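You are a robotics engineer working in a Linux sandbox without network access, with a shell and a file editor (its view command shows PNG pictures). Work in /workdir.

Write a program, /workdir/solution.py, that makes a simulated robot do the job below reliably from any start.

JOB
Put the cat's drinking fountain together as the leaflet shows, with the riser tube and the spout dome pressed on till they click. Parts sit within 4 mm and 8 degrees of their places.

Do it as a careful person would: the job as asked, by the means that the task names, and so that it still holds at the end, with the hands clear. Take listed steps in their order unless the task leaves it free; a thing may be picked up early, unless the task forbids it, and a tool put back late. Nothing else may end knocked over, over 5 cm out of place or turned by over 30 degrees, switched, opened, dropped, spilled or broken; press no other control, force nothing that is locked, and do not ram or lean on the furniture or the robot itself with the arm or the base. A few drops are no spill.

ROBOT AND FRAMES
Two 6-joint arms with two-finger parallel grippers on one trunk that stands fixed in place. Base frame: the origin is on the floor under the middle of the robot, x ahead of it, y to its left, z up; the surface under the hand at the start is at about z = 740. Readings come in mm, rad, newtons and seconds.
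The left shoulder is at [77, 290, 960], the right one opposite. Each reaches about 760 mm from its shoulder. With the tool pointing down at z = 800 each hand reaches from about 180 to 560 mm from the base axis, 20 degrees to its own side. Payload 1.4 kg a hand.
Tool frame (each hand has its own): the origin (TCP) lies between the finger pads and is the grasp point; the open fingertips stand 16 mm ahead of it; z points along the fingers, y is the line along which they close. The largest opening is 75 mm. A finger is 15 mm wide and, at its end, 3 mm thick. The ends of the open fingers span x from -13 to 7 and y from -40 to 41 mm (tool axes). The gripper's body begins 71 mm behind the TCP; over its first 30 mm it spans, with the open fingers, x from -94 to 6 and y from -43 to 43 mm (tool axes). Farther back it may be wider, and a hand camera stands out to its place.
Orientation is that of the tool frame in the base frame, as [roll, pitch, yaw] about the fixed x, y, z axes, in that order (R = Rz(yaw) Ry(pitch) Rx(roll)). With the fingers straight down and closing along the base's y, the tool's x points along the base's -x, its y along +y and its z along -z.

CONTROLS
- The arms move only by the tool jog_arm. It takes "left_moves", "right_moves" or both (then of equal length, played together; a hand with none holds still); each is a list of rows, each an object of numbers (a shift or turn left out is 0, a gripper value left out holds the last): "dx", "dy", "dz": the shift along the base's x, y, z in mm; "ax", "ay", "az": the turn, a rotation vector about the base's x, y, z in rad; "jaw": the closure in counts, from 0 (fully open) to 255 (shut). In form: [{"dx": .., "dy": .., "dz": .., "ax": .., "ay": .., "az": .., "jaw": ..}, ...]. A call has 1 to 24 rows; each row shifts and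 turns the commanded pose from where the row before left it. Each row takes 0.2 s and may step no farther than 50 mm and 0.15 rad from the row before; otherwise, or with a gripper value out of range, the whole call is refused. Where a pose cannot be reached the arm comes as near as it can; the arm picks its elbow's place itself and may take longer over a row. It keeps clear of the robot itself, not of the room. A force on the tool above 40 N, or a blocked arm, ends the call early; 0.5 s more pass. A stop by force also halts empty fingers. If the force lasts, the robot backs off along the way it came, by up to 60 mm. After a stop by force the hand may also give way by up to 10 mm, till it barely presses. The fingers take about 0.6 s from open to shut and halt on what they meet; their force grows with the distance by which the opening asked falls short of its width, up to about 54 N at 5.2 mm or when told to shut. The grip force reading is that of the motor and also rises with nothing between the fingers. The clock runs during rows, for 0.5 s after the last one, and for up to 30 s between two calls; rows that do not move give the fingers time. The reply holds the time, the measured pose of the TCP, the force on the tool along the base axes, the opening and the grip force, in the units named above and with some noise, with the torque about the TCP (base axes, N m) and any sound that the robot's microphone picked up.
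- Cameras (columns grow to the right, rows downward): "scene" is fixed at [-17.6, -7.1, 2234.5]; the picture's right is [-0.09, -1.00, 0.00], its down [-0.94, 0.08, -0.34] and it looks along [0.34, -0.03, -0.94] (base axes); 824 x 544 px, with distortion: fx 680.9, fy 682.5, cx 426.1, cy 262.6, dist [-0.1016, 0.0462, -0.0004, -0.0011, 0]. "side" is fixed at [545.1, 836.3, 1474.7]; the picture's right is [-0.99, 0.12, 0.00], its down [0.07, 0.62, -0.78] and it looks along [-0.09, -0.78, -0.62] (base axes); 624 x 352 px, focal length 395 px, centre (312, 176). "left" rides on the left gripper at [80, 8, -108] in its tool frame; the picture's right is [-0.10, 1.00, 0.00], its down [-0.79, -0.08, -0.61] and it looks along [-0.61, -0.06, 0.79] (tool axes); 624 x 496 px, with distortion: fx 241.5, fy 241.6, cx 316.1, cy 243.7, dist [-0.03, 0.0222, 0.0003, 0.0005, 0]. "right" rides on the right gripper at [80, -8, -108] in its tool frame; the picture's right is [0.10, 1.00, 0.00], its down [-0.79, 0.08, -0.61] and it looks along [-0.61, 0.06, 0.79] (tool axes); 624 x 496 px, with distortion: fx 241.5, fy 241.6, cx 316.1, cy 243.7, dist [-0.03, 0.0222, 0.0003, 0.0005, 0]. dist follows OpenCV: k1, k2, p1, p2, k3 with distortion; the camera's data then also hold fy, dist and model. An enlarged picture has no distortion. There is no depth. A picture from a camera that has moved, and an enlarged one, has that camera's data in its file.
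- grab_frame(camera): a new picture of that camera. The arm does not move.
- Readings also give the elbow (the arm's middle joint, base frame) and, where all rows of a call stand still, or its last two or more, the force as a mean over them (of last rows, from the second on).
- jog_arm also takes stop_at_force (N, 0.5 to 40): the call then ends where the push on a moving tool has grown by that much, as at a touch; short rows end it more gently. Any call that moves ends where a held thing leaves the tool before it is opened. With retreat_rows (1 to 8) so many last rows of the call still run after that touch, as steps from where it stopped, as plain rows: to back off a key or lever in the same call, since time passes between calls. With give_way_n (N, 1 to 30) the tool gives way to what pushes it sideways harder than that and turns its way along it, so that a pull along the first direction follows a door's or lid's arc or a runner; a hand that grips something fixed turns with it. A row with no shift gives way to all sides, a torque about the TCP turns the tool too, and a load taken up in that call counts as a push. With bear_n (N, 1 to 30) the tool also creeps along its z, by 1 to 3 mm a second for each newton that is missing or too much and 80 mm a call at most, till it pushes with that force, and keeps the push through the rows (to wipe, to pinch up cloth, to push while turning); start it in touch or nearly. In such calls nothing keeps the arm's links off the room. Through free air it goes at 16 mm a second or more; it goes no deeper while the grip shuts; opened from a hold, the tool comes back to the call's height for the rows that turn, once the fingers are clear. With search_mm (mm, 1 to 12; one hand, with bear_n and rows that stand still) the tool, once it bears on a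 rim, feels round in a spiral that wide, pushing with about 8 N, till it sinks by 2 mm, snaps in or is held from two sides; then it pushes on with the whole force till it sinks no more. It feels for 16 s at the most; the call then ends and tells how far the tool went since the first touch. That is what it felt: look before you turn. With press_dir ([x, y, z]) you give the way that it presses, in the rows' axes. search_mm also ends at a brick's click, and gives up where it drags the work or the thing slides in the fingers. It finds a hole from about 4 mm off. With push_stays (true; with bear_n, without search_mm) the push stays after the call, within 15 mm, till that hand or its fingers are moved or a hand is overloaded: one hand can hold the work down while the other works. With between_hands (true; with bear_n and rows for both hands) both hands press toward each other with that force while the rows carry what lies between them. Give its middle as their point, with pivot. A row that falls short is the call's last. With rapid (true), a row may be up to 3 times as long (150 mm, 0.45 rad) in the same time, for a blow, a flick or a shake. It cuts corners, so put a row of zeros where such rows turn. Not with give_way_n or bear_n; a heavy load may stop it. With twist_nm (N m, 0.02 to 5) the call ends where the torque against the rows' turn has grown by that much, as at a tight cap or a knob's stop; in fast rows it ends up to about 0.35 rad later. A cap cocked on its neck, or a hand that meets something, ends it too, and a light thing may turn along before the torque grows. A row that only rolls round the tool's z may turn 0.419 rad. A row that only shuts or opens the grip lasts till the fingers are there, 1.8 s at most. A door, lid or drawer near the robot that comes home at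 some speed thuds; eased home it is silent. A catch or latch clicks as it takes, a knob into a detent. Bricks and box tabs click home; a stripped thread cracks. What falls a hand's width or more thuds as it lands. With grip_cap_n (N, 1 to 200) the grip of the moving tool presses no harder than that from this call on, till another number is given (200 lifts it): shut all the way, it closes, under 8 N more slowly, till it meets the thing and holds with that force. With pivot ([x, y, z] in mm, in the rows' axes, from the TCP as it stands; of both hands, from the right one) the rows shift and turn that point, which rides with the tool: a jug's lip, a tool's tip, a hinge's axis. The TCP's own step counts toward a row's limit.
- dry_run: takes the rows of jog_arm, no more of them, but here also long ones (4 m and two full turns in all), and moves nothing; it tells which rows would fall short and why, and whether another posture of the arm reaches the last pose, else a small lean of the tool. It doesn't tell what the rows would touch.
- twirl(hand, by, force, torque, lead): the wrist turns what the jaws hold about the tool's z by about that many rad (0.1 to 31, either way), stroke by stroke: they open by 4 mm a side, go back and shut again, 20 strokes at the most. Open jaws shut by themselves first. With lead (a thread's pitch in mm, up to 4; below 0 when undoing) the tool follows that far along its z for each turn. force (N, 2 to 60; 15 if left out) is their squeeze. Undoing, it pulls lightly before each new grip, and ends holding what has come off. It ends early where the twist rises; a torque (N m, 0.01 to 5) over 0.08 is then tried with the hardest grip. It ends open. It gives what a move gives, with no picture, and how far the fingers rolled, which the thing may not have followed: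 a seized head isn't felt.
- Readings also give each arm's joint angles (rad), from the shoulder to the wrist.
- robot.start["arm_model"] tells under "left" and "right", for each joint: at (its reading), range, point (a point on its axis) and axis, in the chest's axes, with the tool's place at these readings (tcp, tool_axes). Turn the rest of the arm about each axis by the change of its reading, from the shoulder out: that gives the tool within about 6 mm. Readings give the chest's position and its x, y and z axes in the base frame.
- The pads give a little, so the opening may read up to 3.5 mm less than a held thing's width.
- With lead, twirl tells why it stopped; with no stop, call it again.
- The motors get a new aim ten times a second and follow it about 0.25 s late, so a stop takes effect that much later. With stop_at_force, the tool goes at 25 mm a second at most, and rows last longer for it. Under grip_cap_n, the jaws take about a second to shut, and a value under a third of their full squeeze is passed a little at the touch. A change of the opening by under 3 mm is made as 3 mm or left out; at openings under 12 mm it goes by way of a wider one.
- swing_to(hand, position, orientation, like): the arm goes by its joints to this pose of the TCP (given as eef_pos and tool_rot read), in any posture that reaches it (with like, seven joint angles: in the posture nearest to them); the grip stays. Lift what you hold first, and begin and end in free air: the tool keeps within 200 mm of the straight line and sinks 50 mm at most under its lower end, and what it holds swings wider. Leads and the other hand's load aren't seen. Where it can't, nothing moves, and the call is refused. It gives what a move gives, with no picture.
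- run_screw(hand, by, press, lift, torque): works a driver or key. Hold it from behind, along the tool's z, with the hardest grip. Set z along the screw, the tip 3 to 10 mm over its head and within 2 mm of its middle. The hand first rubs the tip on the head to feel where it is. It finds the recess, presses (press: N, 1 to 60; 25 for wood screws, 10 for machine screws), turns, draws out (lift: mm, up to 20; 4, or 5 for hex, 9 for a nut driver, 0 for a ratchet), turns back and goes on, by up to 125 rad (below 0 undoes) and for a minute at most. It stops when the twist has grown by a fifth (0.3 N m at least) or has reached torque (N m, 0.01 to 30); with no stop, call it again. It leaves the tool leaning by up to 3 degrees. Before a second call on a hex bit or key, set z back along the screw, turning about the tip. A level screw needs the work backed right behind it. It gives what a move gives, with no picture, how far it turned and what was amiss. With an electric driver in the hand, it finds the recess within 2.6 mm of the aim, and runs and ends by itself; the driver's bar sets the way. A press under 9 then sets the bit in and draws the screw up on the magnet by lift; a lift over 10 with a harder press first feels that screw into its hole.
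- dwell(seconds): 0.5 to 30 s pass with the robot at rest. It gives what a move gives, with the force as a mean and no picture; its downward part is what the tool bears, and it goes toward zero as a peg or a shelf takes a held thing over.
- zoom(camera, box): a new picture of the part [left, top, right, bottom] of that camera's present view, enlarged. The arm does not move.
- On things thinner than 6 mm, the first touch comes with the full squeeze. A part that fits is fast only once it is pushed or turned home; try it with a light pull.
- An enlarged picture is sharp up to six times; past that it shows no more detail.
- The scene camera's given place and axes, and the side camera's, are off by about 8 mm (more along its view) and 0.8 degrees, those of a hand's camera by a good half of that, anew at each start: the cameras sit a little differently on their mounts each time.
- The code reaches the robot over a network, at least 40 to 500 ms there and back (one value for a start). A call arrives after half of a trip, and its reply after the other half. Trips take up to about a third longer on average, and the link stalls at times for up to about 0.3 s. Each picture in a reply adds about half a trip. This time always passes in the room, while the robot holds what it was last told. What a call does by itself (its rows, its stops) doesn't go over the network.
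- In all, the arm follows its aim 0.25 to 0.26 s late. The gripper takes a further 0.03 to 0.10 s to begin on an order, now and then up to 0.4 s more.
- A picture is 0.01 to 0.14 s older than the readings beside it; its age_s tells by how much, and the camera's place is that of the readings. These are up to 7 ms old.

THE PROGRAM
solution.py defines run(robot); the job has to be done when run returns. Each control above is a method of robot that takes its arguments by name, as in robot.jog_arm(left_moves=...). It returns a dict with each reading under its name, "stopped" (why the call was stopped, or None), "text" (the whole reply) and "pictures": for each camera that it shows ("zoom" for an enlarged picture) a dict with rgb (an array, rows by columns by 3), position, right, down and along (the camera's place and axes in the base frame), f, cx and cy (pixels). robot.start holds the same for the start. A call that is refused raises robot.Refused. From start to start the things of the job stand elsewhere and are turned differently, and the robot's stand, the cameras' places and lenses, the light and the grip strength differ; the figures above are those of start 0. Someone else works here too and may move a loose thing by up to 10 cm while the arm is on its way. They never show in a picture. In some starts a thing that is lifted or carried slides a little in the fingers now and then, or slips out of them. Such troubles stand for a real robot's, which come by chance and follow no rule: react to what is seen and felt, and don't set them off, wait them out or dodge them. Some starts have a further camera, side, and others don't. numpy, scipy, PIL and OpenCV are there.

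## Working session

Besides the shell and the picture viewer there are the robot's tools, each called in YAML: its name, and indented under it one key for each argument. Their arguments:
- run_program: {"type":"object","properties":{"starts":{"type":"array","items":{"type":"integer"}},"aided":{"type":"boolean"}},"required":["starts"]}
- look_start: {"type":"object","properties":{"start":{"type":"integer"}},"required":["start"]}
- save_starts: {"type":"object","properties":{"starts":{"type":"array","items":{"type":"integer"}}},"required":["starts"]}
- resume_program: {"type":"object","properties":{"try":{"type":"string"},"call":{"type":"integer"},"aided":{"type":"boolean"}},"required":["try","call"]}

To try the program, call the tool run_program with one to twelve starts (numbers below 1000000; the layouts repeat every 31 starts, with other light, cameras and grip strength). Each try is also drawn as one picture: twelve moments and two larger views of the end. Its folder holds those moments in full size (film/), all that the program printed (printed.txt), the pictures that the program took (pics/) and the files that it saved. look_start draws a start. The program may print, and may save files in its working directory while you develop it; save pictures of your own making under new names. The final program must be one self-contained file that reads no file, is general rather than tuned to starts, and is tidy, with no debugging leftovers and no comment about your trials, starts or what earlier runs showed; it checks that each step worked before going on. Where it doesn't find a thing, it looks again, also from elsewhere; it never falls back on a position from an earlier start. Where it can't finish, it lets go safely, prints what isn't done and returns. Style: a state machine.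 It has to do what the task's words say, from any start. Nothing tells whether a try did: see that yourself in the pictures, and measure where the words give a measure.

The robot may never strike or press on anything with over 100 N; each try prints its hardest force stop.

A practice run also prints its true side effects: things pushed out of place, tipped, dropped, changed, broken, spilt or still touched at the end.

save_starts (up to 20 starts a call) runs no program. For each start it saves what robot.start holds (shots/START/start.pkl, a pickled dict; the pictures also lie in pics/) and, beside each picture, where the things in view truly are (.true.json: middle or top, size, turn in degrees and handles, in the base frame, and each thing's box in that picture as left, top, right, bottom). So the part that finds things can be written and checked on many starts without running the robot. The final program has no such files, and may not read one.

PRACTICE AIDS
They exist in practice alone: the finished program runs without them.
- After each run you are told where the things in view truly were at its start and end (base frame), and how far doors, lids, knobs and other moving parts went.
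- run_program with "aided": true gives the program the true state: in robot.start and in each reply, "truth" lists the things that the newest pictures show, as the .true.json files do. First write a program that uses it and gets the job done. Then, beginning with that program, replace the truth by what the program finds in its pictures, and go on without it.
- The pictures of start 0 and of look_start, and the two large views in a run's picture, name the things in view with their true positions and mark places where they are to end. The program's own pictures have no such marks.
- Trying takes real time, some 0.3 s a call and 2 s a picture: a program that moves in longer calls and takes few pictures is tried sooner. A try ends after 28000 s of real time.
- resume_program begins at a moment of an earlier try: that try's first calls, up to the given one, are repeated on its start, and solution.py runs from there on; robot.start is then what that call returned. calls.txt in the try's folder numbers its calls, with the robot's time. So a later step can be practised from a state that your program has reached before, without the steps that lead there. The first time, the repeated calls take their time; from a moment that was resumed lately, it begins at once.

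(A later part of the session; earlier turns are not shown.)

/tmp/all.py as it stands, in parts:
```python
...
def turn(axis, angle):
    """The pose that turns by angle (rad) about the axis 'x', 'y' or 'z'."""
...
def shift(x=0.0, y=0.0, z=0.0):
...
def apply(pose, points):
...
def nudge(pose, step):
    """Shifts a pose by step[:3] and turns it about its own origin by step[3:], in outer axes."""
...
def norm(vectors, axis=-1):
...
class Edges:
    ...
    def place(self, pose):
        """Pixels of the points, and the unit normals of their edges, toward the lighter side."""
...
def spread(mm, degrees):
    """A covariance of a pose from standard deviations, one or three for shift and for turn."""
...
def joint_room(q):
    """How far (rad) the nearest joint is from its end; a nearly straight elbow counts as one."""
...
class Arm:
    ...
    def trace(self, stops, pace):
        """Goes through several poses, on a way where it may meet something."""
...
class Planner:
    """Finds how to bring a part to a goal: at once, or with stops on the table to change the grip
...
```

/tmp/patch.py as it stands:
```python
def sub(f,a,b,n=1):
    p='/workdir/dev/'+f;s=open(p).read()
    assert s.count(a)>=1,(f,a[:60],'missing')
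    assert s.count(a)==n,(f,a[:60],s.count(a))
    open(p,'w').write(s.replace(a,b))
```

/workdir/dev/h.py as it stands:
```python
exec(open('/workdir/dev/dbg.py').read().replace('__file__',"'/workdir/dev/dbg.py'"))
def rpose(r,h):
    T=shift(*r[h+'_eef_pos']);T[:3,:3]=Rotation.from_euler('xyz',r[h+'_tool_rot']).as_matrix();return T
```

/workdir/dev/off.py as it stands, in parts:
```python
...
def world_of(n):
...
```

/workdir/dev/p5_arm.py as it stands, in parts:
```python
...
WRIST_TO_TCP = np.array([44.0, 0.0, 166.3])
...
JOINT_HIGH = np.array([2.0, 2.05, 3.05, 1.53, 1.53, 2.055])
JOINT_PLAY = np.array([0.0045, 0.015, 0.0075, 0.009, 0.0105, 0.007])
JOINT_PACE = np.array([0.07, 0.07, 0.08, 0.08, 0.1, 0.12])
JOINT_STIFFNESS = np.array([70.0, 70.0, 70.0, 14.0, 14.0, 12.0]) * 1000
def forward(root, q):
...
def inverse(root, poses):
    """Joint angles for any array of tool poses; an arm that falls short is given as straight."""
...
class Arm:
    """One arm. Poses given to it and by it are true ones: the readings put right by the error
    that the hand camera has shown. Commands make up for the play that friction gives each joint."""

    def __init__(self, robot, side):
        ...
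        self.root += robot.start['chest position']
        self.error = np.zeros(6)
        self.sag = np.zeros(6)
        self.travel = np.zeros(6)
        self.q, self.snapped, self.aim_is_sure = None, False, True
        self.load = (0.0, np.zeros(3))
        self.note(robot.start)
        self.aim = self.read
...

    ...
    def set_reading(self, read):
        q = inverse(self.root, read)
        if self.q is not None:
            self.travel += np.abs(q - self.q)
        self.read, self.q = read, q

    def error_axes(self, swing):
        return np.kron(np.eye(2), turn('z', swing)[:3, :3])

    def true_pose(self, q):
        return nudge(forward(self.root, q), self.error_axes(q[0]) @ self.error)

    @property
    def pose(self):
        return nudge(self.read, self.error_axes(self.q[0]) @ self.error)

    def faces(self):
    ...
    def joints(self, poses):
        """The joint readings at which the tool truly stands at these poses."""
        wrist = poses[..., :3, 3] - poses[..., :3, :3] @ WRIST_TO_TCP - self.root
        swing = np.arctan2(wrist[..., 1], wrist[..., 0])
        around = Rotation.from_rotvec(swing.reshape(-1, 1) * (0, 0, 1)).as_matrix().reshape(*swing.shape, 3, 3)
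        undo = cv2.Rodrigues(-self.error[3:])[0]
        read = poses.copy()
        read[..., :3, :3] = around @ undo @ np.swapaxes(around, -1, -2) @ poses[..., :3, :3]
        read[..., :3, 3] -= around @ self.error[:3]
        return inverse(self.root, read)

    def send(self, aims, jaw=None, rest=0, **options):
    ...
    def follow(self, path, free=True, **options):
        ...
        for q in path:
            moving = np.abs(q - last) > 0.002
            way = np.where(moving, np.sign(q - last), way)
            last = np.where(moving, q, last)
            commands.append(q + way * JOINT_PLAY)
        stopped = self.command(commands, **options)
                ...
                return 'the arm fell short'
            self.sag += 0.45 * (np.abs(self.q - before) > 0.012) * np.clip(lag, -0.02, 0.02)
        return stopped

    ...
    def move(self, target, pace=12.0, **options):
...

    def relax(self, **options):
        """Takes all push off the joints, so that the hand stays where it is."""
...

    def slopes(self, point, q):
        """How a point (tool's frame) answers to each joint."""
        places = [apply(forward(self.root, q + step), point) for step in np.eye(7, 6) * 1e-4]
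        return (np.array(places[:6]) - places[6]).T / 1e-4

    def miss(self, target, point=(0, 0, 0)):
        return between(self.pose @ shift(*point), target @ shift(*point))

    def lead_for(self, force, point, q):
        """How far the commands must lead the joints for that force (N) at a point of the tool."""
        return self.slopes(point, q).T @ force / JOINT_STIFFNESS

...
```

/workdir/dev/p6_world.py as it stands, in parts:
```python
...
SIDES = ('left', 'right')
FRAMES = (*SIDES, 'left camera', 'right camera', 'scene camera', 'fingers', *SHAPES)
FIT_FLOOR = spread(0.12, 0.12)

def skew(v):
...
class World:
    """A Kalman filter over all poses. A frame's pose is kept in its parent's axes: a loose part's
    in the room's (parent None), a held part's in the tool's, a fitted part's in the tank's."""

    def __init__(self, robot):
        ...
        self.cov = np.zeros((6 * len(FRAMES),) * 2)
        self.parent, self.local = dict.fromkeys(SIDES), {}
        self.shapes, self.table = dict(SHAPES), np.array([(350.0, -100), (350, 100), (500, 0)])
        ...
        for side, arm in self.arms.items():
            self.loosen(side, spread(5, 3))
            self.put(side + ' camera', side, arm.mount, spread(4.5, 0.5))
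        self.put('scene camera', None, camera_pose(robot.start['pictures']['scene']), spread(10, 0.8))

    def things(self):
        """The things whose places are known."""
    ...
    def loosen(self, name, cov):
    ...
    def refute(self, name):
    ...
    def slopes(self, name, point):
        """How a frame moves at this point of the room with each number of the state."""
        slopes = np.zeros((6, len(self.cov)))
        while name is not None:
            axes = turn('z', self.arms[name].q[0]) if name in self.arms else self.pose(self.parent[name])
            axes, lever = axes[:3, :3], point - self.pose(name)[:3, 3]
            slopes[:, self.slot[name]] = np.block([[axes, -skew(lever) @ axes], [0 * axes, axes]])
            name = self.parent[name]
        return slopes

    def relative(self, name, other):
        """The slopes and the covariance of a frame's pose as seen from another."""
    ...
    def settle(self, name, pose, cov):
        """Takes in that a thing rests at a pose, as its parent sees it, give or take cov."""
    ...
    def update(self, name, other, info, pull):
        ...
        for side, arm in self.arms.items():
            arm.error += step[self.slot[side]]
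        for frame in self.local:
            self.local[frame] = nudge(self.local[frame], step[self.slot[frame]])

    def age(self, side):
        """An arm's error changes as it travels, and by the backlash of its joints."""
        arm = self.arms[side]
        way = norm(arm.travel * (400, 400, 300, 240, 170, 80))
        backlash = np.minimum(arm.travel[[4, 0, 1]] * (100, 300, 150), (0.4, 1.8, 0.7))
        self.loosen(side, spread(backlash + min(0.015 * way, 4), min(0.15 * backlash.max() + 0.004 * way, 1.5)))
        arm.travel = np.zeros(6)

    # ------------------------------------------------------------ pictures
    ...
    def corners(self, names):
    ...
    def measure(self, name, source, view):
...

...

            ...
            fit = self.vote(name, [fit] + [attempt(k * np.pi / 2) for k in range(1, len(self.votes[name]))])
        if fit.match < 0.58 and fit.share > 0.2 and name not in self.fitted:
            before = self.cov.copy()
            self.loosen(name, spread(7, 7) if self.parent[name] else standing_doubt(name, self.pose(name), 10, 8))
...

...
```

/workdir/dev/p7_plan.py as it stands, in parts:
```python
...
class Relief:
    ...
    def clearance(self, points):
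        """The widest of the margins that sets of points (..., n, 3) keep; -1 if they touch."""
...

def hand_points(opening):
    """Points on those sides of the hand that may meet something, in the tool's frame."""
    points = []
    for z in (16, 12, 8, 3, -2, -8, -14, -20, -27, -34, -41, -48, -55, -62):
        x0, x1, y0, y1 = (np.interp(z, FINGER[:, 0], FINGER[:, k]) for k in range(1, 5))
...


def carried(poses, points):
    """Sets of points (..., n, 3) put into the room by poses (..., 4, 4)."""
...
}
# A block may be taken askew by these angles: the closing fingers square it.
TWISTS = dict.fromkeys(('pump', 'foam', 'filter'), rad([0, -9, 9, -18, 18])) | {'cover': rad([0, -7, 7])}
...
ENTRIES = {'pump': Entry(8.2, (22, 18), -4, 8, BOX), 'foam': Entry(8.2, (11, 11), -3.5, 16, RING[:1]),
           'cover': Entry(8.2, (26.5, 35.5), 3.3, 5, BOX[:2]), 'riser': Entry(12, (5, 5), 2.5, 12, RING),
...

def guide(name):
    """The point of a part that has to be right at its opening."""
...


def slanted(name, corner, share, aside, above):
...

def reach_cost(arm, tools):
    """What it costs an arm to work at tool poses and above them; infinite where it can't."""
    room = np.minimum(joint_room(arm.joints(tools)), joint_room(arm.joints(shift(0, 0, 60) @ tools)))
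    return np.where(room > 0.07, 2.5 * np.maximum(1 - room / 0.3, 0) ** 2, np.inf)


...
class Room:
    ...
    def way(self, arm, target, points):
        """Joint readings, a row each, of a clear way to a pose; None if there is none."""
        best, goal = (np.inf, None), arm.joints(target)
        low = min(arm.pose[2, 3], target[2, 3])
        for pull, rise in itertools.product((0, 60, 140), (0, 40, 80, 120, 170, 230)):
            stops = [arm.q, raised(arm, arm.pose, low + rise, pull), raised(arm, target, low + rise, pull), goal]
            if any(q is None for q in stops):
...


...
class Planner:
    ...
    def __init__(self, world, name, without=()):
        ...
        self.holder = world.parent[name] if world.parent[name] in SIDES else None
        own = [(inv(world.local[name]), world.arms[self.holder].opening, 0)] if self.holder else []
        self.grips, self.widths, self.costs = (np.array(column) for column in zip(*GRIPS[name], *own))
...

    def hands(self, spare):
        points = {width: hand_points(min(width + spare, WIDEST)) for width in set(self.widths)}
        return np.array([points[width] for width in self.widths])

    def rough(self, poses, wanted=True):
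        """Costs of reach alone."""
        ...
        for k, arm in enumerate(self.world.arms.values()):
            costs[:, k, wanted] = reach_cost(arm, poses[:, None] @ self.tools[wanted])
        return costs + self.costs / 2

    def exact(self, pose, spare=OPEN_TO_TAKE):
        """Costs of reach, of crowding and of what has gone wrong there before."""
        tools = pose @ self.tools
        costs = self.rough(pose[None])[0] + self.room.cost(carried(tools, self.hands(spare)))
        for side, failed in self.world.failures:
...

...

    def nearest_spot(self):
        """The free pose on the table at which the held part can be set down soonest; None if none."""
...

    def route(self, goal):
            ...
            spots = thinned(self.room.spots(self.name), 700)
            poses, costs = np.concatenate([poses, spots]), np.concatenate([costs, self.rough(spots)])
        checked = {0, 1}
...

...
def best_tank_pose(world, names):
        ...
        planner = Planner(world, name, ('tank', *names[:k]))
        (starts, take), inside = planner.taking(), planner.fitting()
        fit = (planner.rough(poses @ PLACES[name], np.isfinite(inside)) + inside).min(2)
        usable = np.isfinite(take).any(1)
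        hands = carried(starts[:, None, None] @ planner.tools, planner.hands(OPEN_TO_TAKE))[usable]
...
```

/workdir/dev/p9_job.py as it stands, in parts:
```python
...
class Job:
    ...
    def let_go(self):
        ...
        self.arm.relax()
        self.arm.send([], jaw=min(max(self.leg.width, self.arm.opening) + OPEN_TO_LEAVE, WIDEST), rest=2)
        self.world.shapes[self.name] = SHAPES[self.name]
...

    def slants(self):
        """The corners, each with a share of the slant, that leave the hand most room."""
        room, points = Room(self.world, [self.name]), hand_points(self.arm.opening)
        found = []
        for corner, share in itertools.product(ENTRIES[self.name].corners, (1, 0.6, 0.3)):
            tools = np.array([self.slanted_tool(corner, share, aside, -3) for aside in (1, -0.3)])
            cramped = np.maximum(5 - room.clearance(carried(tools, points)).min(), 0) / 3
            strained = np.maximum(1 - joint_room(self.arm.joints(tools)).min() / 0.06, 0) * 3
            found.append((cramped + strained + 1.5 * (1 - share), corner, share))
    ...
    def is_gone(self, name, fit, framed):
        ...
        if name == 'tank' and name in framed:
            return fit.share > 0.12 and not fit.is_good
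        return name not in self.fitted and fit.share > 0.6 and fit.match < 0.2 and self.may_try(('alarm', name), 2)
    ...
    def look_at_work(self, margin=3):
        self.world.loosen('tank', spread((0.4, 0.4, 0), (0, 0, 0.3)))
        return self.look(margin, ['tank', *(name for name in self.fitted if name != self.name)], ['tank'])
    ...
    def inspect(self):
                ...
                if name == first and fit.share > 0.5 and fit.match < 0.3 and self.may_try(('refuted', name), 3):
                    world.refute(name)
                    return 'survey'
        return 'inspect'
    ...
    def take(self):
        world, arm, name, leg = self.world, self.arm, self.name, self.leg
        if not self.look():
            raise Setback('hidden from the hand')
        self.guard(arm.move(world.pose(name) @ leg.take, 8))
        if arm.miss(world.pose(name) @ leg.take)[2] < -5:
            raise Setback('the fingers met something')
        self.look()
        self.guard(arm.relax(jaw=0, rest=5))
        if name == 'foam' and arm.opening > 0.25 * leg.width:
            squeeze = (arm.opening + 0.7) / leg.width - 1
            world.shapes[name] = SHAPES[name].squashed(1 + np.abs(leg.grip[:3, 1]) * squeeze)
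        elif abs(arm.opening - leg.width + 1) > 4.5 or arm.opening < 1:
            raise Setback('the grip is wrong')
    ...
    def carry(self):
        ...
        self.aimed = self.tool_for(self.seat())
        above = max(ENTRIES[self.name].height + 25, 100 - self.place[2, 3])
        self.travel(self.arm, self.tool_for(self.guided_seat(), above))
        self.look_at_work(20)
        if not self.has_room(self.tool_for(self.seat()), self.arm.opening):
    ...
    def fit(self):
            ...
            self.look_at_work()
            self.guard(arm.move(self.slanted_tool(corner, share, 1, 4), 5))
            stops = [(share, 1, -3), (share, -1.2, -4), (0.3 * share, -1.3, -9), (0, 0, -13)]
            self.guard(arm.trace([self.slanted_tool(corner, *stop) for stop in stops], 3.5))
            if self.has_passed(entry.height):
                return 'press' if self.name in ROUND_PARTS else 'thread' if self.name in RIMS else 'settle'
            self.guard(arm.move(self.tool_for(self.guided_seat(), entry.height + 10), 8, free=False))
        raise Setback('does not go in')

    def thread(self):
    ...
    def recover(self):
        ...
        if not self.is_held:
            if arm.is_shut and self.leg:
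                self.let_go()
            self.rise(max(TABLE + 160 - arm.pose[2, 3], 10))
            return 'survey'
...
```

```bash
cd /workdir && mkdir -p bak/b && cp dev/*.py bak/b/ && cat > /tmp/p1.py <<'E'
exec(open('/tmp/patch.py').read())
f='p5_arm.py'
sub(f,"JOINT_PLAY = np.array([0.0045, 0.015, 0.0075, 0.009, 0.0105, 0.007])\n",
"BACKLASH = np.array([0.0028, 0.0007, 0, 0, 0.0008, 0.0006])\nJOINT_PLAY = np.array([0.0052, 0.015, 0.01, 0.011, 0.009, 0.0068]) + BACKLASH\n")
sub(f,'''    """One arm. Poses given to it and by it are true ones: the readings put right by the error
    that the hand camera has shown. Commands make up for the play that friction gives each joint."""
''','''    """One arm. Poses given to it and by it are true ones: each joint's reading is put right by a
    lasting offset and a passing drift, both of which the hand's camera has shown. Commands make up
    for the play that friction and backlash give each joint."""
''')
sub(f,'''        self.error = np.zeros(6)
        self.sag = np.zeros(6)
        self.travel = np.zeros(6)
        self.q, self.snapped, self.aim_is_sure = None, False, True
        self.load = (0.0, np.zeros(3))
''','''        self.offset, self.drift, self.sag, self.travel = np.zeros(6), np.zeros(6), np.zeros(6), 0.0
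        self.q, self.snapped, self.aim_is_sure = None, False, True
        self.width, self.load = 0.0, (0.0, np.zeros(3))
''')
sub(f,'''        if self.q is not None:
            self.travel += np.abs(q - self.q)
        self.read, self.q = read, q

    def error_axes(self, swing):
        return np.kron(np.eye(2), turn('z', swing)[:3, :3])

    def true_pose(self, q):
        return nudge(forward(self.root, q), self.error_axes(q[0]) @ self.error)

    @property
    def pose(self):
        return nudge(self.read, self.error_axes(self.q[0]) @ self.error)
''','''        if self.q is not None:
            q = np.clip(self.q, q - BACKLASH, q + BACKLASH)
            self.travel += np.abs(q - self.q).max()
        self.read, self.q = read, q

    def true_pose(self, q):
        return forward(self.root, q + self.offset + self.drift)

    @property
    def pose(self):
        return self.true_pose(self.q)
''')
sub(f,'''        wrist = poses[..., :3, 3] - poses[..., :3, :3] @ WRIST_TO_TCP - self.root
        swing = np.arctan2(wrist[..., 1], wrist[..., 0])
        around = Rotation.from_rotvec(swing.reshape(-1, 1) * (0, 0, 1)).as_matrix().reshape(*swing.shape, 3, 3)
        undo = cv2.Rodrigues(-self.error[3:])[0]
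        read = poses.copy()
        read[..., :3, :3] = around @ undo @ np.swapaxes(around, -1, -2) @ poses[..., :3, :3]
        read[..., :3, 3] -= around @ self.error[:3]
        return inverse(self.root, read)
''','''        return inverse(self.root, poses) - self.offset - self.drift
''')
sub(f,'''            moving = np.abs(q - last) > 0.002
            way = np.where(moving, np.sign(q - last), way)
''','''            moving = np.abs(q - last) > 0.002
            self.q = np.where(moving & ((q - last) * way < 0), last, self.q)
            way = np.where(moving, np.sign(q - last), way)
''')
sub(f,"self.sag += 0.45 * (np.abs","self.sag += 0.4 * (np.abs")
sub(f,'''    def relax(self, **options):''','''    def reach(self, target, pace, point=(0, 0, 0)):
        """Moves to a pose, and again while a point of the tool has come to rest too far from its place."""
        for _ in range(3):
            stopped = self.move(target, pace)
            if stopped or norm(self.miss(target, point)[:3]) < 1.6:
                break
        return stopped

    def relax(self, **options):''')
sub(f,'''    def slopes(self, point, q):
        """How a point (tool's frame) answers to each joint."""
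        places = [apply(forward(self.root, q + step), point) for step in np.eye(7, 6) * 1e-4]
        return (np.array(places[:6]) - places[6]).T / 1e-4
''','''    def slopes(self, point, q):
        """How the tool shifts at one of its points, and how it turns, with each joint."""
        poses = np.array([self.true_pose(q + step) for step in np.eye(7, 6) * 1e-5]) @ shift(*point)
        rates = (poses[:6] - poses[6]) / 1e-5
        spins = rates[:, :3, :3] @ poses[6, :3, :3].T
        return np.c_[rates[:, :3, 3], spins[:, (2, 0, 1), (1, 2, 0)]].T
''')
sub(f,"return self.slopes(point, q).T @ force","return self.slopes(point, q)[:3].T @ force")

f='p6_world.py'
sub(f,"FRAMES = (*SIDES, 'left camera', 'right camera', 'scene camera', 'fingers', *SHAPES)\n",
"FRAMES = (*SIDES, 'left drift', 'right drift', 'left camera', 'right camera', 'scene camera', 'fingers', *SHAPES)\nJOINT_OFFSET, JOINT_DRIFT = rad([1.5, 1, 1, 2, 2.2, 2.2]), 0.002\n")
sub(f,'''    """A Kalman filter over all poses. A frame's pose is kept in its parent's axes: a loose part's
    in the room's (parent None), a held part's in the tool's, a fitted part's in the tank's."""''',
'''    """A Kalman filter over the joints' errors and all poses. A frame's pose is kept in its parent's
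    axes: a loose part's in the room's (parent None), a held part's in the tool's, a fitted part's
    in the tank's."""''')
sub(f,'''            self.loosen(side, spread(5, 3))
''','''            self.loosen(side, np.diag(JOINT_OFFSET ** 2))
            self.loosen(side + ' drift', np.eye(6) * JOINT_DRIFT ** 2)
            self.settle(side, arm.pose, spread(8, 8))
''')
sub(f,'''        while name is not None:
            axes = turn('z', self.arms[name].q[0]) if name in self.arms else self.pose(self.parent[name])
            axes, lever = axes[:3, :3], point - self.pose(name)[:3, 3]
            slopes[:, self.slot[name]] = np.block([[axes, -skew(lever) @ axes], [0 * axes, axes]])
            name = self.parent[name]
        return slopes
''','''        while name not in (None, *SIDES):
            axes, lever = self.pose(self.parent[name])[:3, :3], point - self.pose(name)[:3, 3]
            slopes[:, self.slot[name]] = np.block([[axes, -skew(lever) @ axes], [0 * axes, axes]])
            name = self.parent[name]
        if name in SIDES:
            arm = self.arms[name]
            joints = arm.slopes(apply(inv(arm.pose), point), arm.q)
            slopes[:, self.slot[name]] = slopes[:, self.slot[name + ' drift']] = joints
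        return slopes
''')
sub(f,'''            arm.error += step[self.slot[side]]
''','''            arm.offset += step[self.slot[side]]
            arm.drift += step[self.slot[side + ' drift']]
''')
sub(f,'''        """An arm's error changes as it travels, and by the backlash of its joints."""
        arm = self.arms[side]
        way = norm(arm.travel * (400, 400, 300, 240, 170, 80))
        backlash = np.minimum(arm.travel[[4, 0, 1]] * (100, 300, 150), (0.4, 1.8, 0.7))
        self.loosen(side, spread(backlash + min(0.015 * way, 4), min(0.15 * backlash.max() + 0.004 * way, 1.5)))
        arm.travel = np.zeros(6)
''','''        """As an arm travels, the drift of its joints gives way to a new one."""
        arm, name = self.arms[side], side + ' drift'
        kept, arm.travel = np.exp(-arm.travel / 0.2), 0.0
        arm.drift *= kept
        self.cov[self.slot[name]] *= kept
        self.cov[:, self.slot[name]] *= kept
        self.loosen(name, np.eye(6) * (1 - kept ** 2) * JOINT_DRIFT ** 2)
''')
sub(f,'''        self.parent, self.local = dict.fromkeys(SIDES), {}''','''        self.parent, self.local = dict.fromkeys(SIDES), {}''')
sub(f,'''        if fit.match < 0.58 and fit.share > 0.2 and name not in self.fitted:
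''','''        if fit.match < 0.58 and fit.share > (0.45 if self.parent[name] else 0.2) and name not in self.fitted:
''')
E
python /tmp/p1.py; grep -h "see .* foam m=" runs/025*/log.txt | sed -E 's/.* m=([0-9.]+) sh=([0-9.]+).*/\2 \1/' | awk '{k=int($1*10);n[k]++;s[k]+=$2} END{for(k=0;k<=10;k++) if(n[k]) print k/10,n[k],s[k]/n[k]}'; for p in pump cover riser deck filter plate dome; do echo $p; grep -h "see .* $p m=" runs/025*/log.txt | grep -v scene | sed -E 's/.* m=([0-9.]+) sh=([0-9.]+).*/\2 \1/' | awk '{k=int($1*5);n[k]++;s[k]+=$2} END{for(k=0;k<=5;k++) if(n[k]) printf "%.1f:%d m%.2f  ", k/5,n[k],s[k]/n[k]; print ""}'; done
```

```text
0.1 10 0.698
0.3 15 0.652667
0.4 20 0.637
0.5 48 0.589583
0.6 35 0.635429
0.7 32 0.657813
0.8 14 0.615
0.9 8 0.635
1 118 0.589746
pump
0.0:49 m0.71  0.2:24 m0.55  0.4:22 m0.59  0.6:50 m0.64  0.8:61 m0.55  1.0:45 m0.68  
cover
0.0:13 m0.65  0.2:11 m0.76  0.4:18 m0.72  0.6:21 m0.71  0.8:26 m0.68  1.0:42 m0.79  
riser
0.0:12 m0.50  0.2:29 m0.53  0.4:47 m0.61  0.6:32 m0.61  0.8:34 m0.75  1.0:18 m0.78  
deck
0.0:8 m0.56  0.2:13 m0.69  0.4:35 m0.61  0.6:51 m0.71  0.8:17 m0.74  1.0:17 m0.71  
filter
0.0:8 m0.61  0.2:12 m0.75  0.4:19 m0.76  0.6:7 m0.88  0.8:27 m0.78  1.0:39 m0.85  
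plate
0.0:9 m0.65  0.2:27 m0.64  0.4:53 m0.66  0.6:42 m0.77  0.8:34 m0.70  1.0:14 m0.69  
dome
0.0:1 m0.69  0.2:4 m0.83  0.4:7 m0.78  0.6:14 m0.78  0.8:16 m0.78  1.0:45 m0.74  
```

```bash
cd /workdir && grep -H "see .* tank m=0.[0-5]" runs/02[35]*/log.txt | grep -v scene | cut -c6-130
```

```text
025_start0/log.txt:  #312 see left tank m=0.43 sh=0.14 d=[ 7.2  0.4 -2.7  0.4 -0.4  0.5] sd=[7.8 7.4 7.5 1.5 1.5 1.5] 0.2s
025_start0/log.txt:  #318 see left tank m=0.39 sh=0.23 d=[-1.7 -0.3  1.9 -0.2  0.3 -0.2] sd=[2.9 3.4 3.0 0.6 0.7 0.9] 0.4s
025_start0/log.txt:  #395 see left tank m=0.59 sh=0.70 d=[-2.7  2.6  0.6  0.5  0.2 -0.4] sd=[2.6 3.5 2.5 0.8 0.8 0.8] 0.1s
025_start0/log.txt:  #402 see left tank m=0.29 sh=0.65 d=[-0.3  0.9  2.1  0.2  0.1 -0.0] sd=[2.6 3.5 2.5 0.8 0.8 0.8] 0.5s
025_start13/log.txt:  #119 see right tank m=0.04 sh=0.79 d=[ -4.4 -12.1   0.0  -1.5   1.4  -1.2] sd=[8.6 9.1 6.7 2.1 2.1 2.1]
025_start13/log.txt:  #137 see right tank m=0.44 sh=0.64 d=[-1.2 -0.1 -1.6 -0.6  1.3 -0.8] sd=[4.1 4.8 3.9 1.2 1.1 1.2] 0.4s
025_start13/log.txt:  #219 see left tank m=0.49 sh=0.74 d=[-4.3 -5.7 12.1 -0.6  0.4  0.5] sd=[6.5 5.9 6.0 1.5 1.5 1.5] 0.5s
025_start13/log.txt:  #270 see right tank m=0.51 sh=0.55 d=[12.2  0.2 -1.4  2.7 -0.1  1.2] sd=[7.3 5.8 6.9 1.4 1.4 1.4] 0.4s
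025_start13/log.txt:  #316 see left tank m=0.58 sh=0.59 d=[ 0.2  0.2 -0.3 -0.5  0.3 -0.1] sd=[0.8 0.6 0.7 0.7 0.7 0.7] 0.4s
025_start13/log.txt:  #318 see left tank m=0.59 sh=0.59 d=[-0.1  0.1  0.0 -0.2  0.1  0.1] sd=[5.0 5.0 5.0 8.0 8.0 8.0] 0.1s
025_start13/log.txt:  #358 see left tank m=0.57 sh=0.60 d=[-0.4 -0.4 -0.5 -0.2  0.5 -0.3] sd=[1.0 1.6 1.1 1.5 1.5 1.5] 0.3s
025_start13/log.txt:  #360 see left tank m=0.58 sh=0.61 d=[ 0.1  0.4  0.2 -0.3  0.4 -0.4] sd=[0.4 0.7 0.7 0.8 0.8 0.8] 0.1s
025_start15/log.txt:  #86 see right tank m=0.51 sh=0.53 d=[-1.7 -0.7  3.9 -1.1  1.9 -0.2] sd=[7.1 6.3 6.4 1.6 1.6 1.6] 0.4s
025_start15/log.txt:  #334 see left tank m=0.40 sh=0.28 d=[ 0.2 -9.3 -0.4 -0.9  0.4 -1.9] sd=[7.4 7.3 5.1 1.6 1.6 1.7] 0.4s
025_start15/log.txt:  #336 see left tank m=0.16 sh=0.42 d=[-15.0   1.3  -1.7   0.2   2.8  -0.3] sd=[4.6 3.6 3.1 1.4 1.0 1.1] 
025_start15/log.txt:  #347 see left tank m=0.58 sh=0.46 d=[ -1.9 -13.4   3.2   0.0  -1.1  -0.4] sd=[7.2 6.2 7.0 1.7 1.6 1.5] 
025_start19/log.txt:  #61 see left tank m=0.06 sh=0.96 d=[ 0.2 -0.1  0.7 -0.1  0.3  0.1] sd=[0.5 0.3 1.2 0.3 0.3 0.2] 1.4s
025_start9/log.txt:  #223 see left tank m=0.03 sh=0.81 d=[-0.9 -0.7 -1.9 -0.1  0.4  0.6] sd=[3.4 3.7 2.8 1.0 1.0 1.0] 1.0s
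```

```bash
cd /workdir && cat > /tmp/p2.py <<'E'
exec(open('/tmp/patch.py').read())
f='p7_plan.py'
sub(f,'''def hand_points(opening):
    """Points on those sides of the hand that may meet something, in the tool's frame."""
    points = []
''','''def hand_points(opening, shut=None):
    """Points on those sides of the hand that may meet something, in the tool's frame, with the
    fingertips' way as they close to shut."""
    gaps = np.linspace(opening if shut is None else shut, opening, 3, endpoint=False)
    points = [(x, side * (gap / 2 + 1.5), TIP) for x in (-5.6, 5) for side in (1, -1) for gap in gaps]
''')
sub(f,'''def guide(name):''','''def hover(name):
    """How high over its place a part is brought before it is lowered."""
    return max(ENTRIES[name].height + 25, 100 - PLACES[name][2, 3])


def guide(name):''')
sub(f,'''def reach_cost(arm, tools):
    """What it costs an arm to work at tool poses and above them; infinite where it can't."""
    room = np.minimum(joint_room(arm.joints(tools)), joint_room(arm.joints(shift(0, 0, 60) @ tools)))
''','''def reach_cost(arm, tools, lift=60):
    """What it costs an arm to work at tool poses and up to lift above them; infinite where it can't."""
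    room = np.min([joint_room(arm.joints(shift(0, 0, up) @ tools)) for up in {0, lift}], 0)
''')
sub(f,'''        own = [(inv(world.local[name]), world.arms[self.holder].opening, 0)] if self.holder else []''',
'''        own = [(inv(world.local[name]), world.arms[self.holder].width, 0)] if self.holder else []''')
sub(f,'''        points = {width: hand_points(min(width + spare, WIDEST)) for width in set(self.widths)}''',
'''        squash = SQUASH.get(self.name, 1)
        points = {width: hand_points(min(width + spare, WIDEST), width * squash) for width in set(self.widths)}''')
sub(f,'''# A block may be taken askew''','''# The share of its width that a soft part keeps in the grip.
SQUASH = {'foam': 0.55}
# A block may be taken askew''')
sub(f,'''    def rough(self, poses, wanted=True):''','''    def rough(self, poses, wanted=True, lift=60):''')
sub(f,'''reach_cost(arm, poses[:, None] @ self.tools[wanted])
        return costs + self.costs / 2
''','''reach_cost(arm, poses[:, None] @ self.tools[wanted], lift)
        return costs
''')
sub(f,'''        """Costs of reach, of crowding and of what has gone wrong there before."""
        tools = pose @ self.tools
        costs = self.rough(pose[None])[0] + self.room.cost(''','''        """Costs of the grip, of reach, of crowding and of what has gone wrong there before."""
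        tools = pose @ self.tools
        costs = self.costs / 2 + self.rough(pose[None])[0] + self.room.cost(''')
a=open('/workdir/dev/'+f).read();i=a.index('    def slants(self):');j=a.index('    def nearest_spot')
sub(f,a[i:j],'''    def fitting(self, tanks):
        """Costs of putting the part into tanks at these poses: in its place, and on its best slant."""
        name, relief = self.name, tank_relief(list(PLACES)[:list(PLACES).index(self.name)])
        seated = crowding(relief.clearance(carried(PLACES[name] @ self.tools, self.hands(OPEN_TO_LEAVE))))
        seated += self.view_cost()
        wanted, entering = np.isfinite(seated), []
        for corner in ENTRIES[name].corners[:4]:
            slant = PLACES[name] @ slanted(name, corner, 1, 1, -4)
            entering.append(crowding(relief.clearance(carried(slant @ self.tools, self.hands(0))))
                            + self.rough(tanks @ slant, wanted, 0))
        return seated + self.rough(tanks @ PLACES[name], wanted, hover(name)) + np.min(entering, 0)

    def goal_costs(self, goal):
        costs = self.exact(goal, OPEN_TO_LEAVE)
        return costs if self.name == 'tank' else costs + self.fitting(self.world.pose('tank')[None])[0]

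''')
sub(f,'''np.concatenate([costs, self.rough(spots)])''','''np.concatenate([costs, self.rough(spots) + self.costs / 2])''')
sub(f,'''        (starts, take), inside = planner.taking(), planner.fitting()
        fit = (planner.rough(poses @ PLACES[name], np.isfinite(inside)) + inside).min(2)
''','''        (starts, take), fit = planner.taking(), planner.fitting(poses).min(2) + planner.costs / 2
''')
sub(f,'''        best, goal = (np.inf, None), arm.joints(target)
''','''        best, goal = (np.inf, None), arm.joints(target)
        if joint_room(goal) < -0.02:
            return None
''')

f='p9_job.py'
sub(f,"jaw=min(max(self.leg.width, self.arm.opening) + OPEN_TO_LEAVE, WIDEST)","jaw=min(max(self.arm.width, self.arm.opening) + OPEN_TO_LEAVE, WIDEST)")
sub(f,'''            return fit.share > 0.12 and not fit.is_good''','''            return fit.share > 0.12 and fit.match < (0.46 if fit.share > 0.25 else 0.37)''')
sub(f,"self.world.loosen('tank', spread((0.4, 0.4, 0), (0, 0, 0.3)))","self.world.loosen('tank', spread((1, 1, 0), (0, 0, 0.6)))")
sub(f,'''                    world.refute(name)
''','''                    (world.forget if self.tries[name] else world.refute)(name)
''')
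sub(f,'''        if not self.look():
            raise Setback('hidden from the hand')
        self.guard(arm.move(world.pose(name) @ leg.take, 8))
        if arm.miss(world.pose(name) @ leg.take)[2] < -5:
            raise Setback('the fingers met something')
        self.look()
        self.guard(arm.relax(jaw=0, rest=5))
        if name == 'foam' and arm.opening > 0.25 * leg.width:
''','''        if not self.look() and np.trace(world.relative(name, arm.side)[1][:3, :3]) > 4.5 ** 2:
            raise Setback('hidden from the hand')
        self.guard(arm.reach(world.pose(name) @ leg.take, 8))
        if arm.miss(world.pose(name) @ leg.take)[2] < -4:
            raise Setback('the fingers met something')
        self.look()
        arm.width = leg.width
        self.guard(arm.relax(jaw=0, rest=5))
        if name in SQUASH and abs(arm.opening / leg.width - SQUASH[name]) < 0.22:
''')
sub(f,"        elif abs(arm.opening - leg.width + 1) > 4.5 or arm.opening < 1:","        elif name in SQUASH or abs(arm.opening - leg.width + 1) > 4.5 or arm.opening < 1:")
sub(f,'''        above = max(ENTRIES[self.name].height + 25, 100 - self.place[2, 3])
        self.travel(self.arm, self.tool_for(self.guided_seat(), above))
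''','''        self.travel(self.arm, self.tool_for(self.guided_seat(), hover(self.name)))
''')
sub(f,'''            self.guard(arm.move(self.slanted_tool(corner, share, 1, 4), 5))
            stops = [(share, 1, -3), (share, -1.2, -4), (0.3 * share, -1.3, -9), (0, 0, -13)]
''','''            self.guard(arm.reach(self.slanted_tool(corner, share, 1, 4), 5, self.world.local[self.name][:3, 3]))
            stops = [(share, 1, -4.5), (share, -1.2, -5.5), (0.3 * share, -1.3, -9), (0, 0, -13)]
''')
sub(f,'''            self.guard(arm.move(self.tool_for(self.guided_seat(), entry.height + 10), 8, free=False))
''','''            self.guard(arm.move(self.tool_for(self.guided_seat(), entry.height + 10), 8, free=False))
            self.world.loosen(self.name, spread(0.7, 2))
''')
sub(f,'''            if arm.is_shut and self.leg:
                self.let_go()
''','''            if arm.is_shut and arm.width:
                self.let_go()
            self.fresh.append(name)
''')
sub(f,'''            tools = np.array([self.slanted_tool(corner, share, aside, -3) for aside in (1, -0.3)])
            cramped = np.maximum(5 - room.clearance(carried(tools, points)).min(), 0) / 3
''','''            tools = np.array([self.slanted_tool(corner, share, aside, -4) for aside in (1, -0.3)])
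            cramped = (max(4 - room.clearance(carried(tools, points)).min(), 0) / 3) ** 2
''')
E
python /tmp/p2.py && OMP_NUM_THREADS=1 python /tmp/t1.py 0 4 13 19 5
```

```text
0 tank (571,75|-133) -> (525,150|180) 6.9s
   tank    l w3 tilt24 room 0.32 0.53 0.0s
   pump    l w44 tilt0 room 0.43 0.20 0.1s
   foam    l w44 tilt12 room 0.15 0.29 0.3s
   cover   NONE 0.3s
   riser   l w16 tilt48 room 0.31 0.51 0.2s
   deck    l w28 tilt15 room 0.52 0.26 0.1s
   filter  l w46 tilt24 room 0.79 0.53 0.1s
   plate   r w32 tilt48 room 0.21 0.46 via (625,-300|165) ; r w32 tilt48 room 0.41 0.32 0.9s
   dome    l w50 tilt36 room 0.33 0.47 0.2s
4 tank (469,126|-179) -> None 1.5s
   pump    l w44 tilt48 room 0.30 0.59 0.4s
   foam    l w22 tilt36 room 0.23 0.73 via (400,375|-120) ; l w44 tilt12 room 0.74 0.46 0.4s
   cover   NONE 0.3s
   riser   l w16 tilt24 room 0.27 0.42 0.2s
   deck    l w28 tilt15 room 0.14 0.42 0.1s
   filter  l w46 tilt12 room 0.71 0.48 0.1s
   plate   r w32 tilt48 room 0.32 0.33 via (575,-50|105) ; r w32 tilt36 room 0.41 0.35 0.7s
   dome    NONE 0.2s
13 tank (521,-35|11) -> (450,0|60) 7.2s
   tank    l w3 tilt24 room 0.33 0.40 0.0s
   pump    l w44 tilt12 room 0.79 0.43 0.4s
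   foam    r w44 tilt36 room 0.83 0.40 0.3s
   cover   NONE 0.3s
   riser   r w16 tilt24 room 0.53 0.47 0.2s
   deck    l w28 tilt12 room 0.37 0.41 0.1s
   filter  r w46 tilt24 room 0.83 0.41 0.1s
   plate   r w32 tilt24 room 0.39 0.38 0.1s
   dome    r w50 tilt24 room 0.62 0.44 0.2s
19 tank (459,16|4) -> (425,0|105) 3.5s
   tank    r w3 tilt36 room 0.33 0.67 0.0s
   pump    l w44 tilt0 room 0.13 0.30 0.1s
   foam    l w44 tilt36 room 0.63 0.55 0.2s
   cover   NONE 0.3s
   riser   r w16 tilt12 room 0.34 0.41 0.2s
   deck    l w28 tilt12 room 0.35 0.40 0.1s
   filter  l w46 tilt24 room 0.64 0.43 0.1s
   plate   r w32 tilt12 room 0.19 0.44 0.1s
   dome    r w50 tilt12 room 0.44 0.40 0.2s
5 tank (592,33|85) -> (525,-25|60) 2.8s
   tank    l w3 tilt36 room 0.37 0.39 0.0s
   pump    l w36 tilt0 room 0.48 0.72 via (400,275|75) ; l w44 tilt24 room 0.74 0.32 0.8s
   foam    l w44 tilt48 room 0.64 0.54 0.3s
   cover   NONE 0.3s
   riser   r w16 tilt24 room 0.35 0.32 0.2s
   deck    l w28 tilt24 room 0.24 0.33 0.1s
   filter  l w46 tilt12 room 0.51 0.59 via (425,125|30) ; r w46 tilt36 room 0.42 0.37 0.5s
   plate   NONE 0.7s
   dome    r w50 tilt36 room 0.82 0.45 0.2s
```

```bash
cd /workdir && cat > /tmp/t2.py <<'E'
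exec(open('/workdir/dev/off.py').read())
w=world_of(4)
for name in PLACES:
    p=Planner(w,name);relief=tank_relief(list(PLACES)[:list(PLACES).index(name)])
    print(name,'seat',relief.clearance(carried(PLACES[name]@p.tools,p.hands(OPEN_TO_LEAVE)))[0][:36],'view',np.isfinite(p.view_cost()).mean())
    for c in ENTRIES[name].corners[:2]: print('    ',c,relief.clearance(carried(PLACES[name]@slanted(name,c,1,1,-4)@p.tools,p.hands(0)))[0][:36])
print(w.pose('dome'),np.isfinite(Planner(w,'dome').taking()[1]).sum(),{k:w.pose(k)[:3,3] for k in w.things()})
E
OMP_NUM_THREADS=1 python /tmp/t2.py
```

```text
pump seat [-1 -1  1  2  8  8 -1  0 -1  8  8  8 -1  5  8  5 -1 -1 -1  8  8  1 -1  0 -1 -1  0 -1 -1 -1 -1 -1  0 -1 -1 -1] view 1.0
     [ 1 -1] [-1 -1 -1  8 12  5 -1 -1  1 12 12  2  0  0 12  8  1 -1 -1  3 12  5 -1 -1 -1  1  5  8  5  0 -1  1  8  8  5  1]
     [-1 -1] [-1 -1 -1  8 12  5 -1 -1  1 12 12  2  0  0 12  8  1 -1 -1  3 12  5 -1 -1  0  1  8  5  1  0 -1  8  8  5  1 -1]
foam seat [-1  0  3  5  5  2 -1  0  5  5  5  3 -1 -1 -1 -1 -1 -1] view 1.0
     [-0. -1.] [ 0  3  5  8  1 -1 -1  8  8  5 -1 -1 -1 -1  0  0  0  0]
cover seat [-1 -1  3  5  5  5 -1 -1  5  5  5  2 -1  0  5  5  5  3 -1  1  5  5  5 -1 -1  3  5  5 -1 -1 -1  5  5  1 -1 -1] view 1.0
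     [ 1 -1] [-1  1  1  1  1  1  0  1  1  1  1  1 -1  1  1  1  1 -1 -1  1  1  1  1  1 -1  1  1  1  1 -1 -1  1  1  1 -1 -1]
     [-1 -1] [-1  1  1  1  1  1  0  1  1  1  1  1 -1  1  1  1  1 -1 -1  1  1  1  1  1 -1  1  1  1  1 -1 -1  1  1  1 -1 -1]
riser seat [20 20 20 20 20 20] view 1.0
     [-0. -1.] [20 20 20 20 20 20]
     [0. 1.] [20 20 20 20 20 20]
deck seat [ 5  5  5  5  5  5 -1  3  5  5  5  5 -1  0  5  5  5  5 -1 -1  5  5  5  5 -1  0  8  5  8  8 -1  3  5  5  5  5] view 0.375
     [-0. -1.] [8 8 8 8 8 8 8 8 8 8 8 8 8 8 8 8 8 8 8 5 5 8 8 8 8 5 5 5 5 8 5 5 5 5 5 5]
     [0. 1.] [8 8 8 8 8 8 8 8 8 8 8 8 8 8 8 8 8 8 8 8 8 8 8 8 5 5 8 8 8 5 5 5 5 5 5 5]
filter seat [3 3 3 3 3 3 3 3 3 3 3 3 3 3 3 3 3 3] view 1.0
     [ 1 -1] [8 8 8 8 8 8 8 8 8 8 8 8 8 8 8 8 8 8]
     [-1 -1] [8 5 8 8 8 8 5 5 5 5 5 5 5 5 5 5 5 5]
plate seat [8 8 8 8 8 8 8 8 8 8 8 8 8 8 8 8 8 8 8 8 8 8 8 8 8 8 8 8 8 8 8 8 8 8 8 8] view 0.375
     [-0. -1.] [12 12 12 12 12 12 12 12 12 12 12 12 12 12 12 12 12 12  8  8 12 12 12  8  8  8 12 12  8  8 12 12 12  8 12 12]
     [0. 1.] [12 12 12 12 12 12 12 12 12 12 12 12 12 12 12 12 12 12 12  8 12 12 12 12  8  8 12 12  8  8  8 12 12 12 12  8]
dome seat [12 12 12 12 12 12] view 1.0
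     [-0. -1.] [20 20 20 20 20 20]
     [0. 1.] [20 20 20 20 20 20]
[[  -0.95    0.31    0.    499.  ]
 [  -0.31   -0.95    0.   -190.  ]
 [   0.      0.      1.    725.  ]
 [   0.      0.      0.      1.  ]] 0 {'tank': array([469., 126., 740.]), 'pump': array([658., 232., 740.]), 'foam': array([614.,  52., 740.]), 'cover': array([541., 271., 740.]), 'riser': array([431., -96., 748.]), 'deck': array([472., 518., 740.]), 'filter': array([417., 277., 740.]), 'plate': array([ 671., -119.,  740.]), 'dome': array([ 499., -190.,  725.]), 'stand': array([ 440., -135.,  740.]), 'leaflet': array([862., 240., 740.])}
```

```bash
cd /workdir && cat > /tmp/p3.py <<'E'
exec(open('/tmp/patch.py').read())
f='p7_plan.py'
sub(f,'''def hover(name):''','''def enclosed(name):
    """A part and what it shields from the hand as it goes in."""
    return [name, 'pump', 'foam'] if name == 'cover' else [name]


def hover(name):''')
sub(f,'''        name, relief = self.name, tank_relief(list(PLACES)[:list(PLACES).index(self.name)])
''','''        name, order = self.name, list(PLACES)
        relief = tank_relief([other for other in order[:order.index(name)] if other not in enclosed(name)])
''')
f='p9_job.py'
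sub(f,"room, points = Room(self.world, [self.name]), hand_points(self.arm.opening)","room, points = Room(self.world, enclosed(self.name)), hand_points(self.arm.opening)")
E
python /tmp/p3.py && OMP_NUM_THREADS=1 python /tmp/t1.py 0 1 2 3 4 5 6 7 8 9 > /tmp/o1 & cd /workdir; sleep 1; OMP_NUM_THREADS=1 python /tmp/t1.py 10 11 12 13 14 15 16 17 18 19 > /tmp/o2; wait; cat /tmp/o1 /tmp/o2 | grep -E "^[0-9]|NONE|via|room 0.0| 0.0[0-9] " | cut -c1-150
```

```text
0 tank (571,75|-133) -> (525,150|180) 7.1s
   cover   l w58 tilt36 room 0.20 0.37 via (425,0|-30) ; l w58 tilt12 room 0.30 0.27 0.4s
   plate   r w32 tilt48 room 0.21 0.46 via (625,-300|165) ; r w32 tilt48 room 0.41 0.32 0.9s
1 tank (556,135|-83) -> (450,250|165) 4.9s
   pump    l w36 tilt0 room 0.58 0.56 via (350,75|-45) ; l w44 tilt0 room 0.46 0.60 0.6s
   foam    r w44 tilt24 room 0.40 0.45 via (400,25|15) ; l w44 tilt12 room 0.50 0.35 0.4s
   cover   r w58 tilt36 room 0.22 0.57 via (375,25|-105) ; l w58 tilt12 room 0.59 0.37 0.5s
   plate   r w32 tilt24 room 0.33 0.44 via (425,0|-15) ; l w32 tilt12 room 0.41 0.54 0.9s
2 tank (476,165|134) -> (475,125|150) 3.9s
   foam    r w44 tilt12 room 0.43 0.34 via (450,-25|60) ; l w44 tilt12 room 0.25 0.35 0.6s
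   cover   l w58 tilt48 room 0.17 0.24 via (525,275|0) ; l w58 tilt12 room 0.36 0.37 0.5s
   deck    l w28 tilt36 room 0.33 0.26 via (575,300|60) ; l w28 tilt12 room 0.33 0.40 0.8s
3 tank (473,61|55) -> (375,-25|135) 4.8s
   pump    l w36 tilt12 room 0.44 0.70 via (350,400|120) ; l w44 tilt0 room 0.74 0.42 0.6s
   foam    l w44 tilt0 room 0.41 0.74 via (275,175|-165) ; l w44 tilt12 room 0.57 0.41 0.4s
4 tank (469,126|-179) -> None 1.4s
   foam    l w22 tilt36 room 0.23 0.73 via (400,375|-120) ; l w44 tilt12 room 0.74 0.46 0.4s
   plate   r w32 tilt48 room 0.32 0.33 via (575,-50|105) ; r w32 tilt36 room 0.41 0.35 0.9s
   dome    NONE 0.2s
5 tank (592,33|85) -> (525,-25|60) 3.2s
   pump    l w36 tilt0 room 0.48 0.72 via (400,275|75) ; l w44 tilt24 room 0.74 0.32 0.9s
   filter  l w46 tilt12 room 0.51 0.59 via (425,125|30) ; r w46 tilt36 room 0.42 0.37 0.5s
   plate   NONE 0.7s
6 tank (408,69|176) -> (400,25|135) 7.5s
7 tank (516,81|-107) -> (500,100|180) 3.5s
   pump    r w44 tilt24 room 0.40 0.62 via (350,-25|-150) ; l w44 tilt24 room 0.67 0.36 0.5s
   foam    r w44 tilt12 room 0.32 0.59 via (350,-25|60) ; l w44 tilt12 room 0.52 0.33 0.4s
8 tank (424,-28|-100) -> (425,-25|15) 4.6s
9 tank (465,95|-31) -> (350,25|135) 2.6s
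   foam    l w22 tilt24 room 0.69 0.49 via (525,350|-120) ; l w44 tilt12 room 0.40 0.44 0.3s
10 tank (485,60|171) -> None 3.4s
11 tank (480,-133|9) -> (350,-125|0) 5.9s
12 tank (489,59|-153) -> (450,50|150) 3.8s
13 tank (521,-35|11) -> (450,0|60) 8.1s
   cover   l w58 tilt36 room 0.29 0.41 via (500,150|-30) ; l w58 tilt12 room 0.30 0.36 0.4s
14 tank (483,32|60) -> (475,50|135) 4.2s
15 tank (506,-109|-164) -> (450,-125|-105) 4.2s
   pump    r w36 tilt48 room 0.16 0.80 via (475,-325|-135) ; r w44 tilt24 room 0.68 0.60 0.6s
   cover   l w58 tilt12 room 0.70 0.54 via (400,50|-90) ; r w58 tilt12 room 0.34 0.52 0.5s
   deck    l w28 tilt24 room 0.28 0.56 via (450,75|180) ; r w28 tilt12 room 0.18 0.34 0.8s
   plate   r w32 tilt24 room 0.32 0.51 via (550,-325|15) ; r w32 tilt15 room 0.38 0.25 0.8s
16 tank (479,51|173) -> (450,50|135) 2.1s
17 tank (582,53|1) -> (525,0|90) 2.2s
18 tank (418,46|-6) -> (400,25|-150) 3.2s
19 tank (459,16|4) -> (425,0|105) 3.0s
   cover   r w58 tilt0 room 0.07 0.28 0.4s
```

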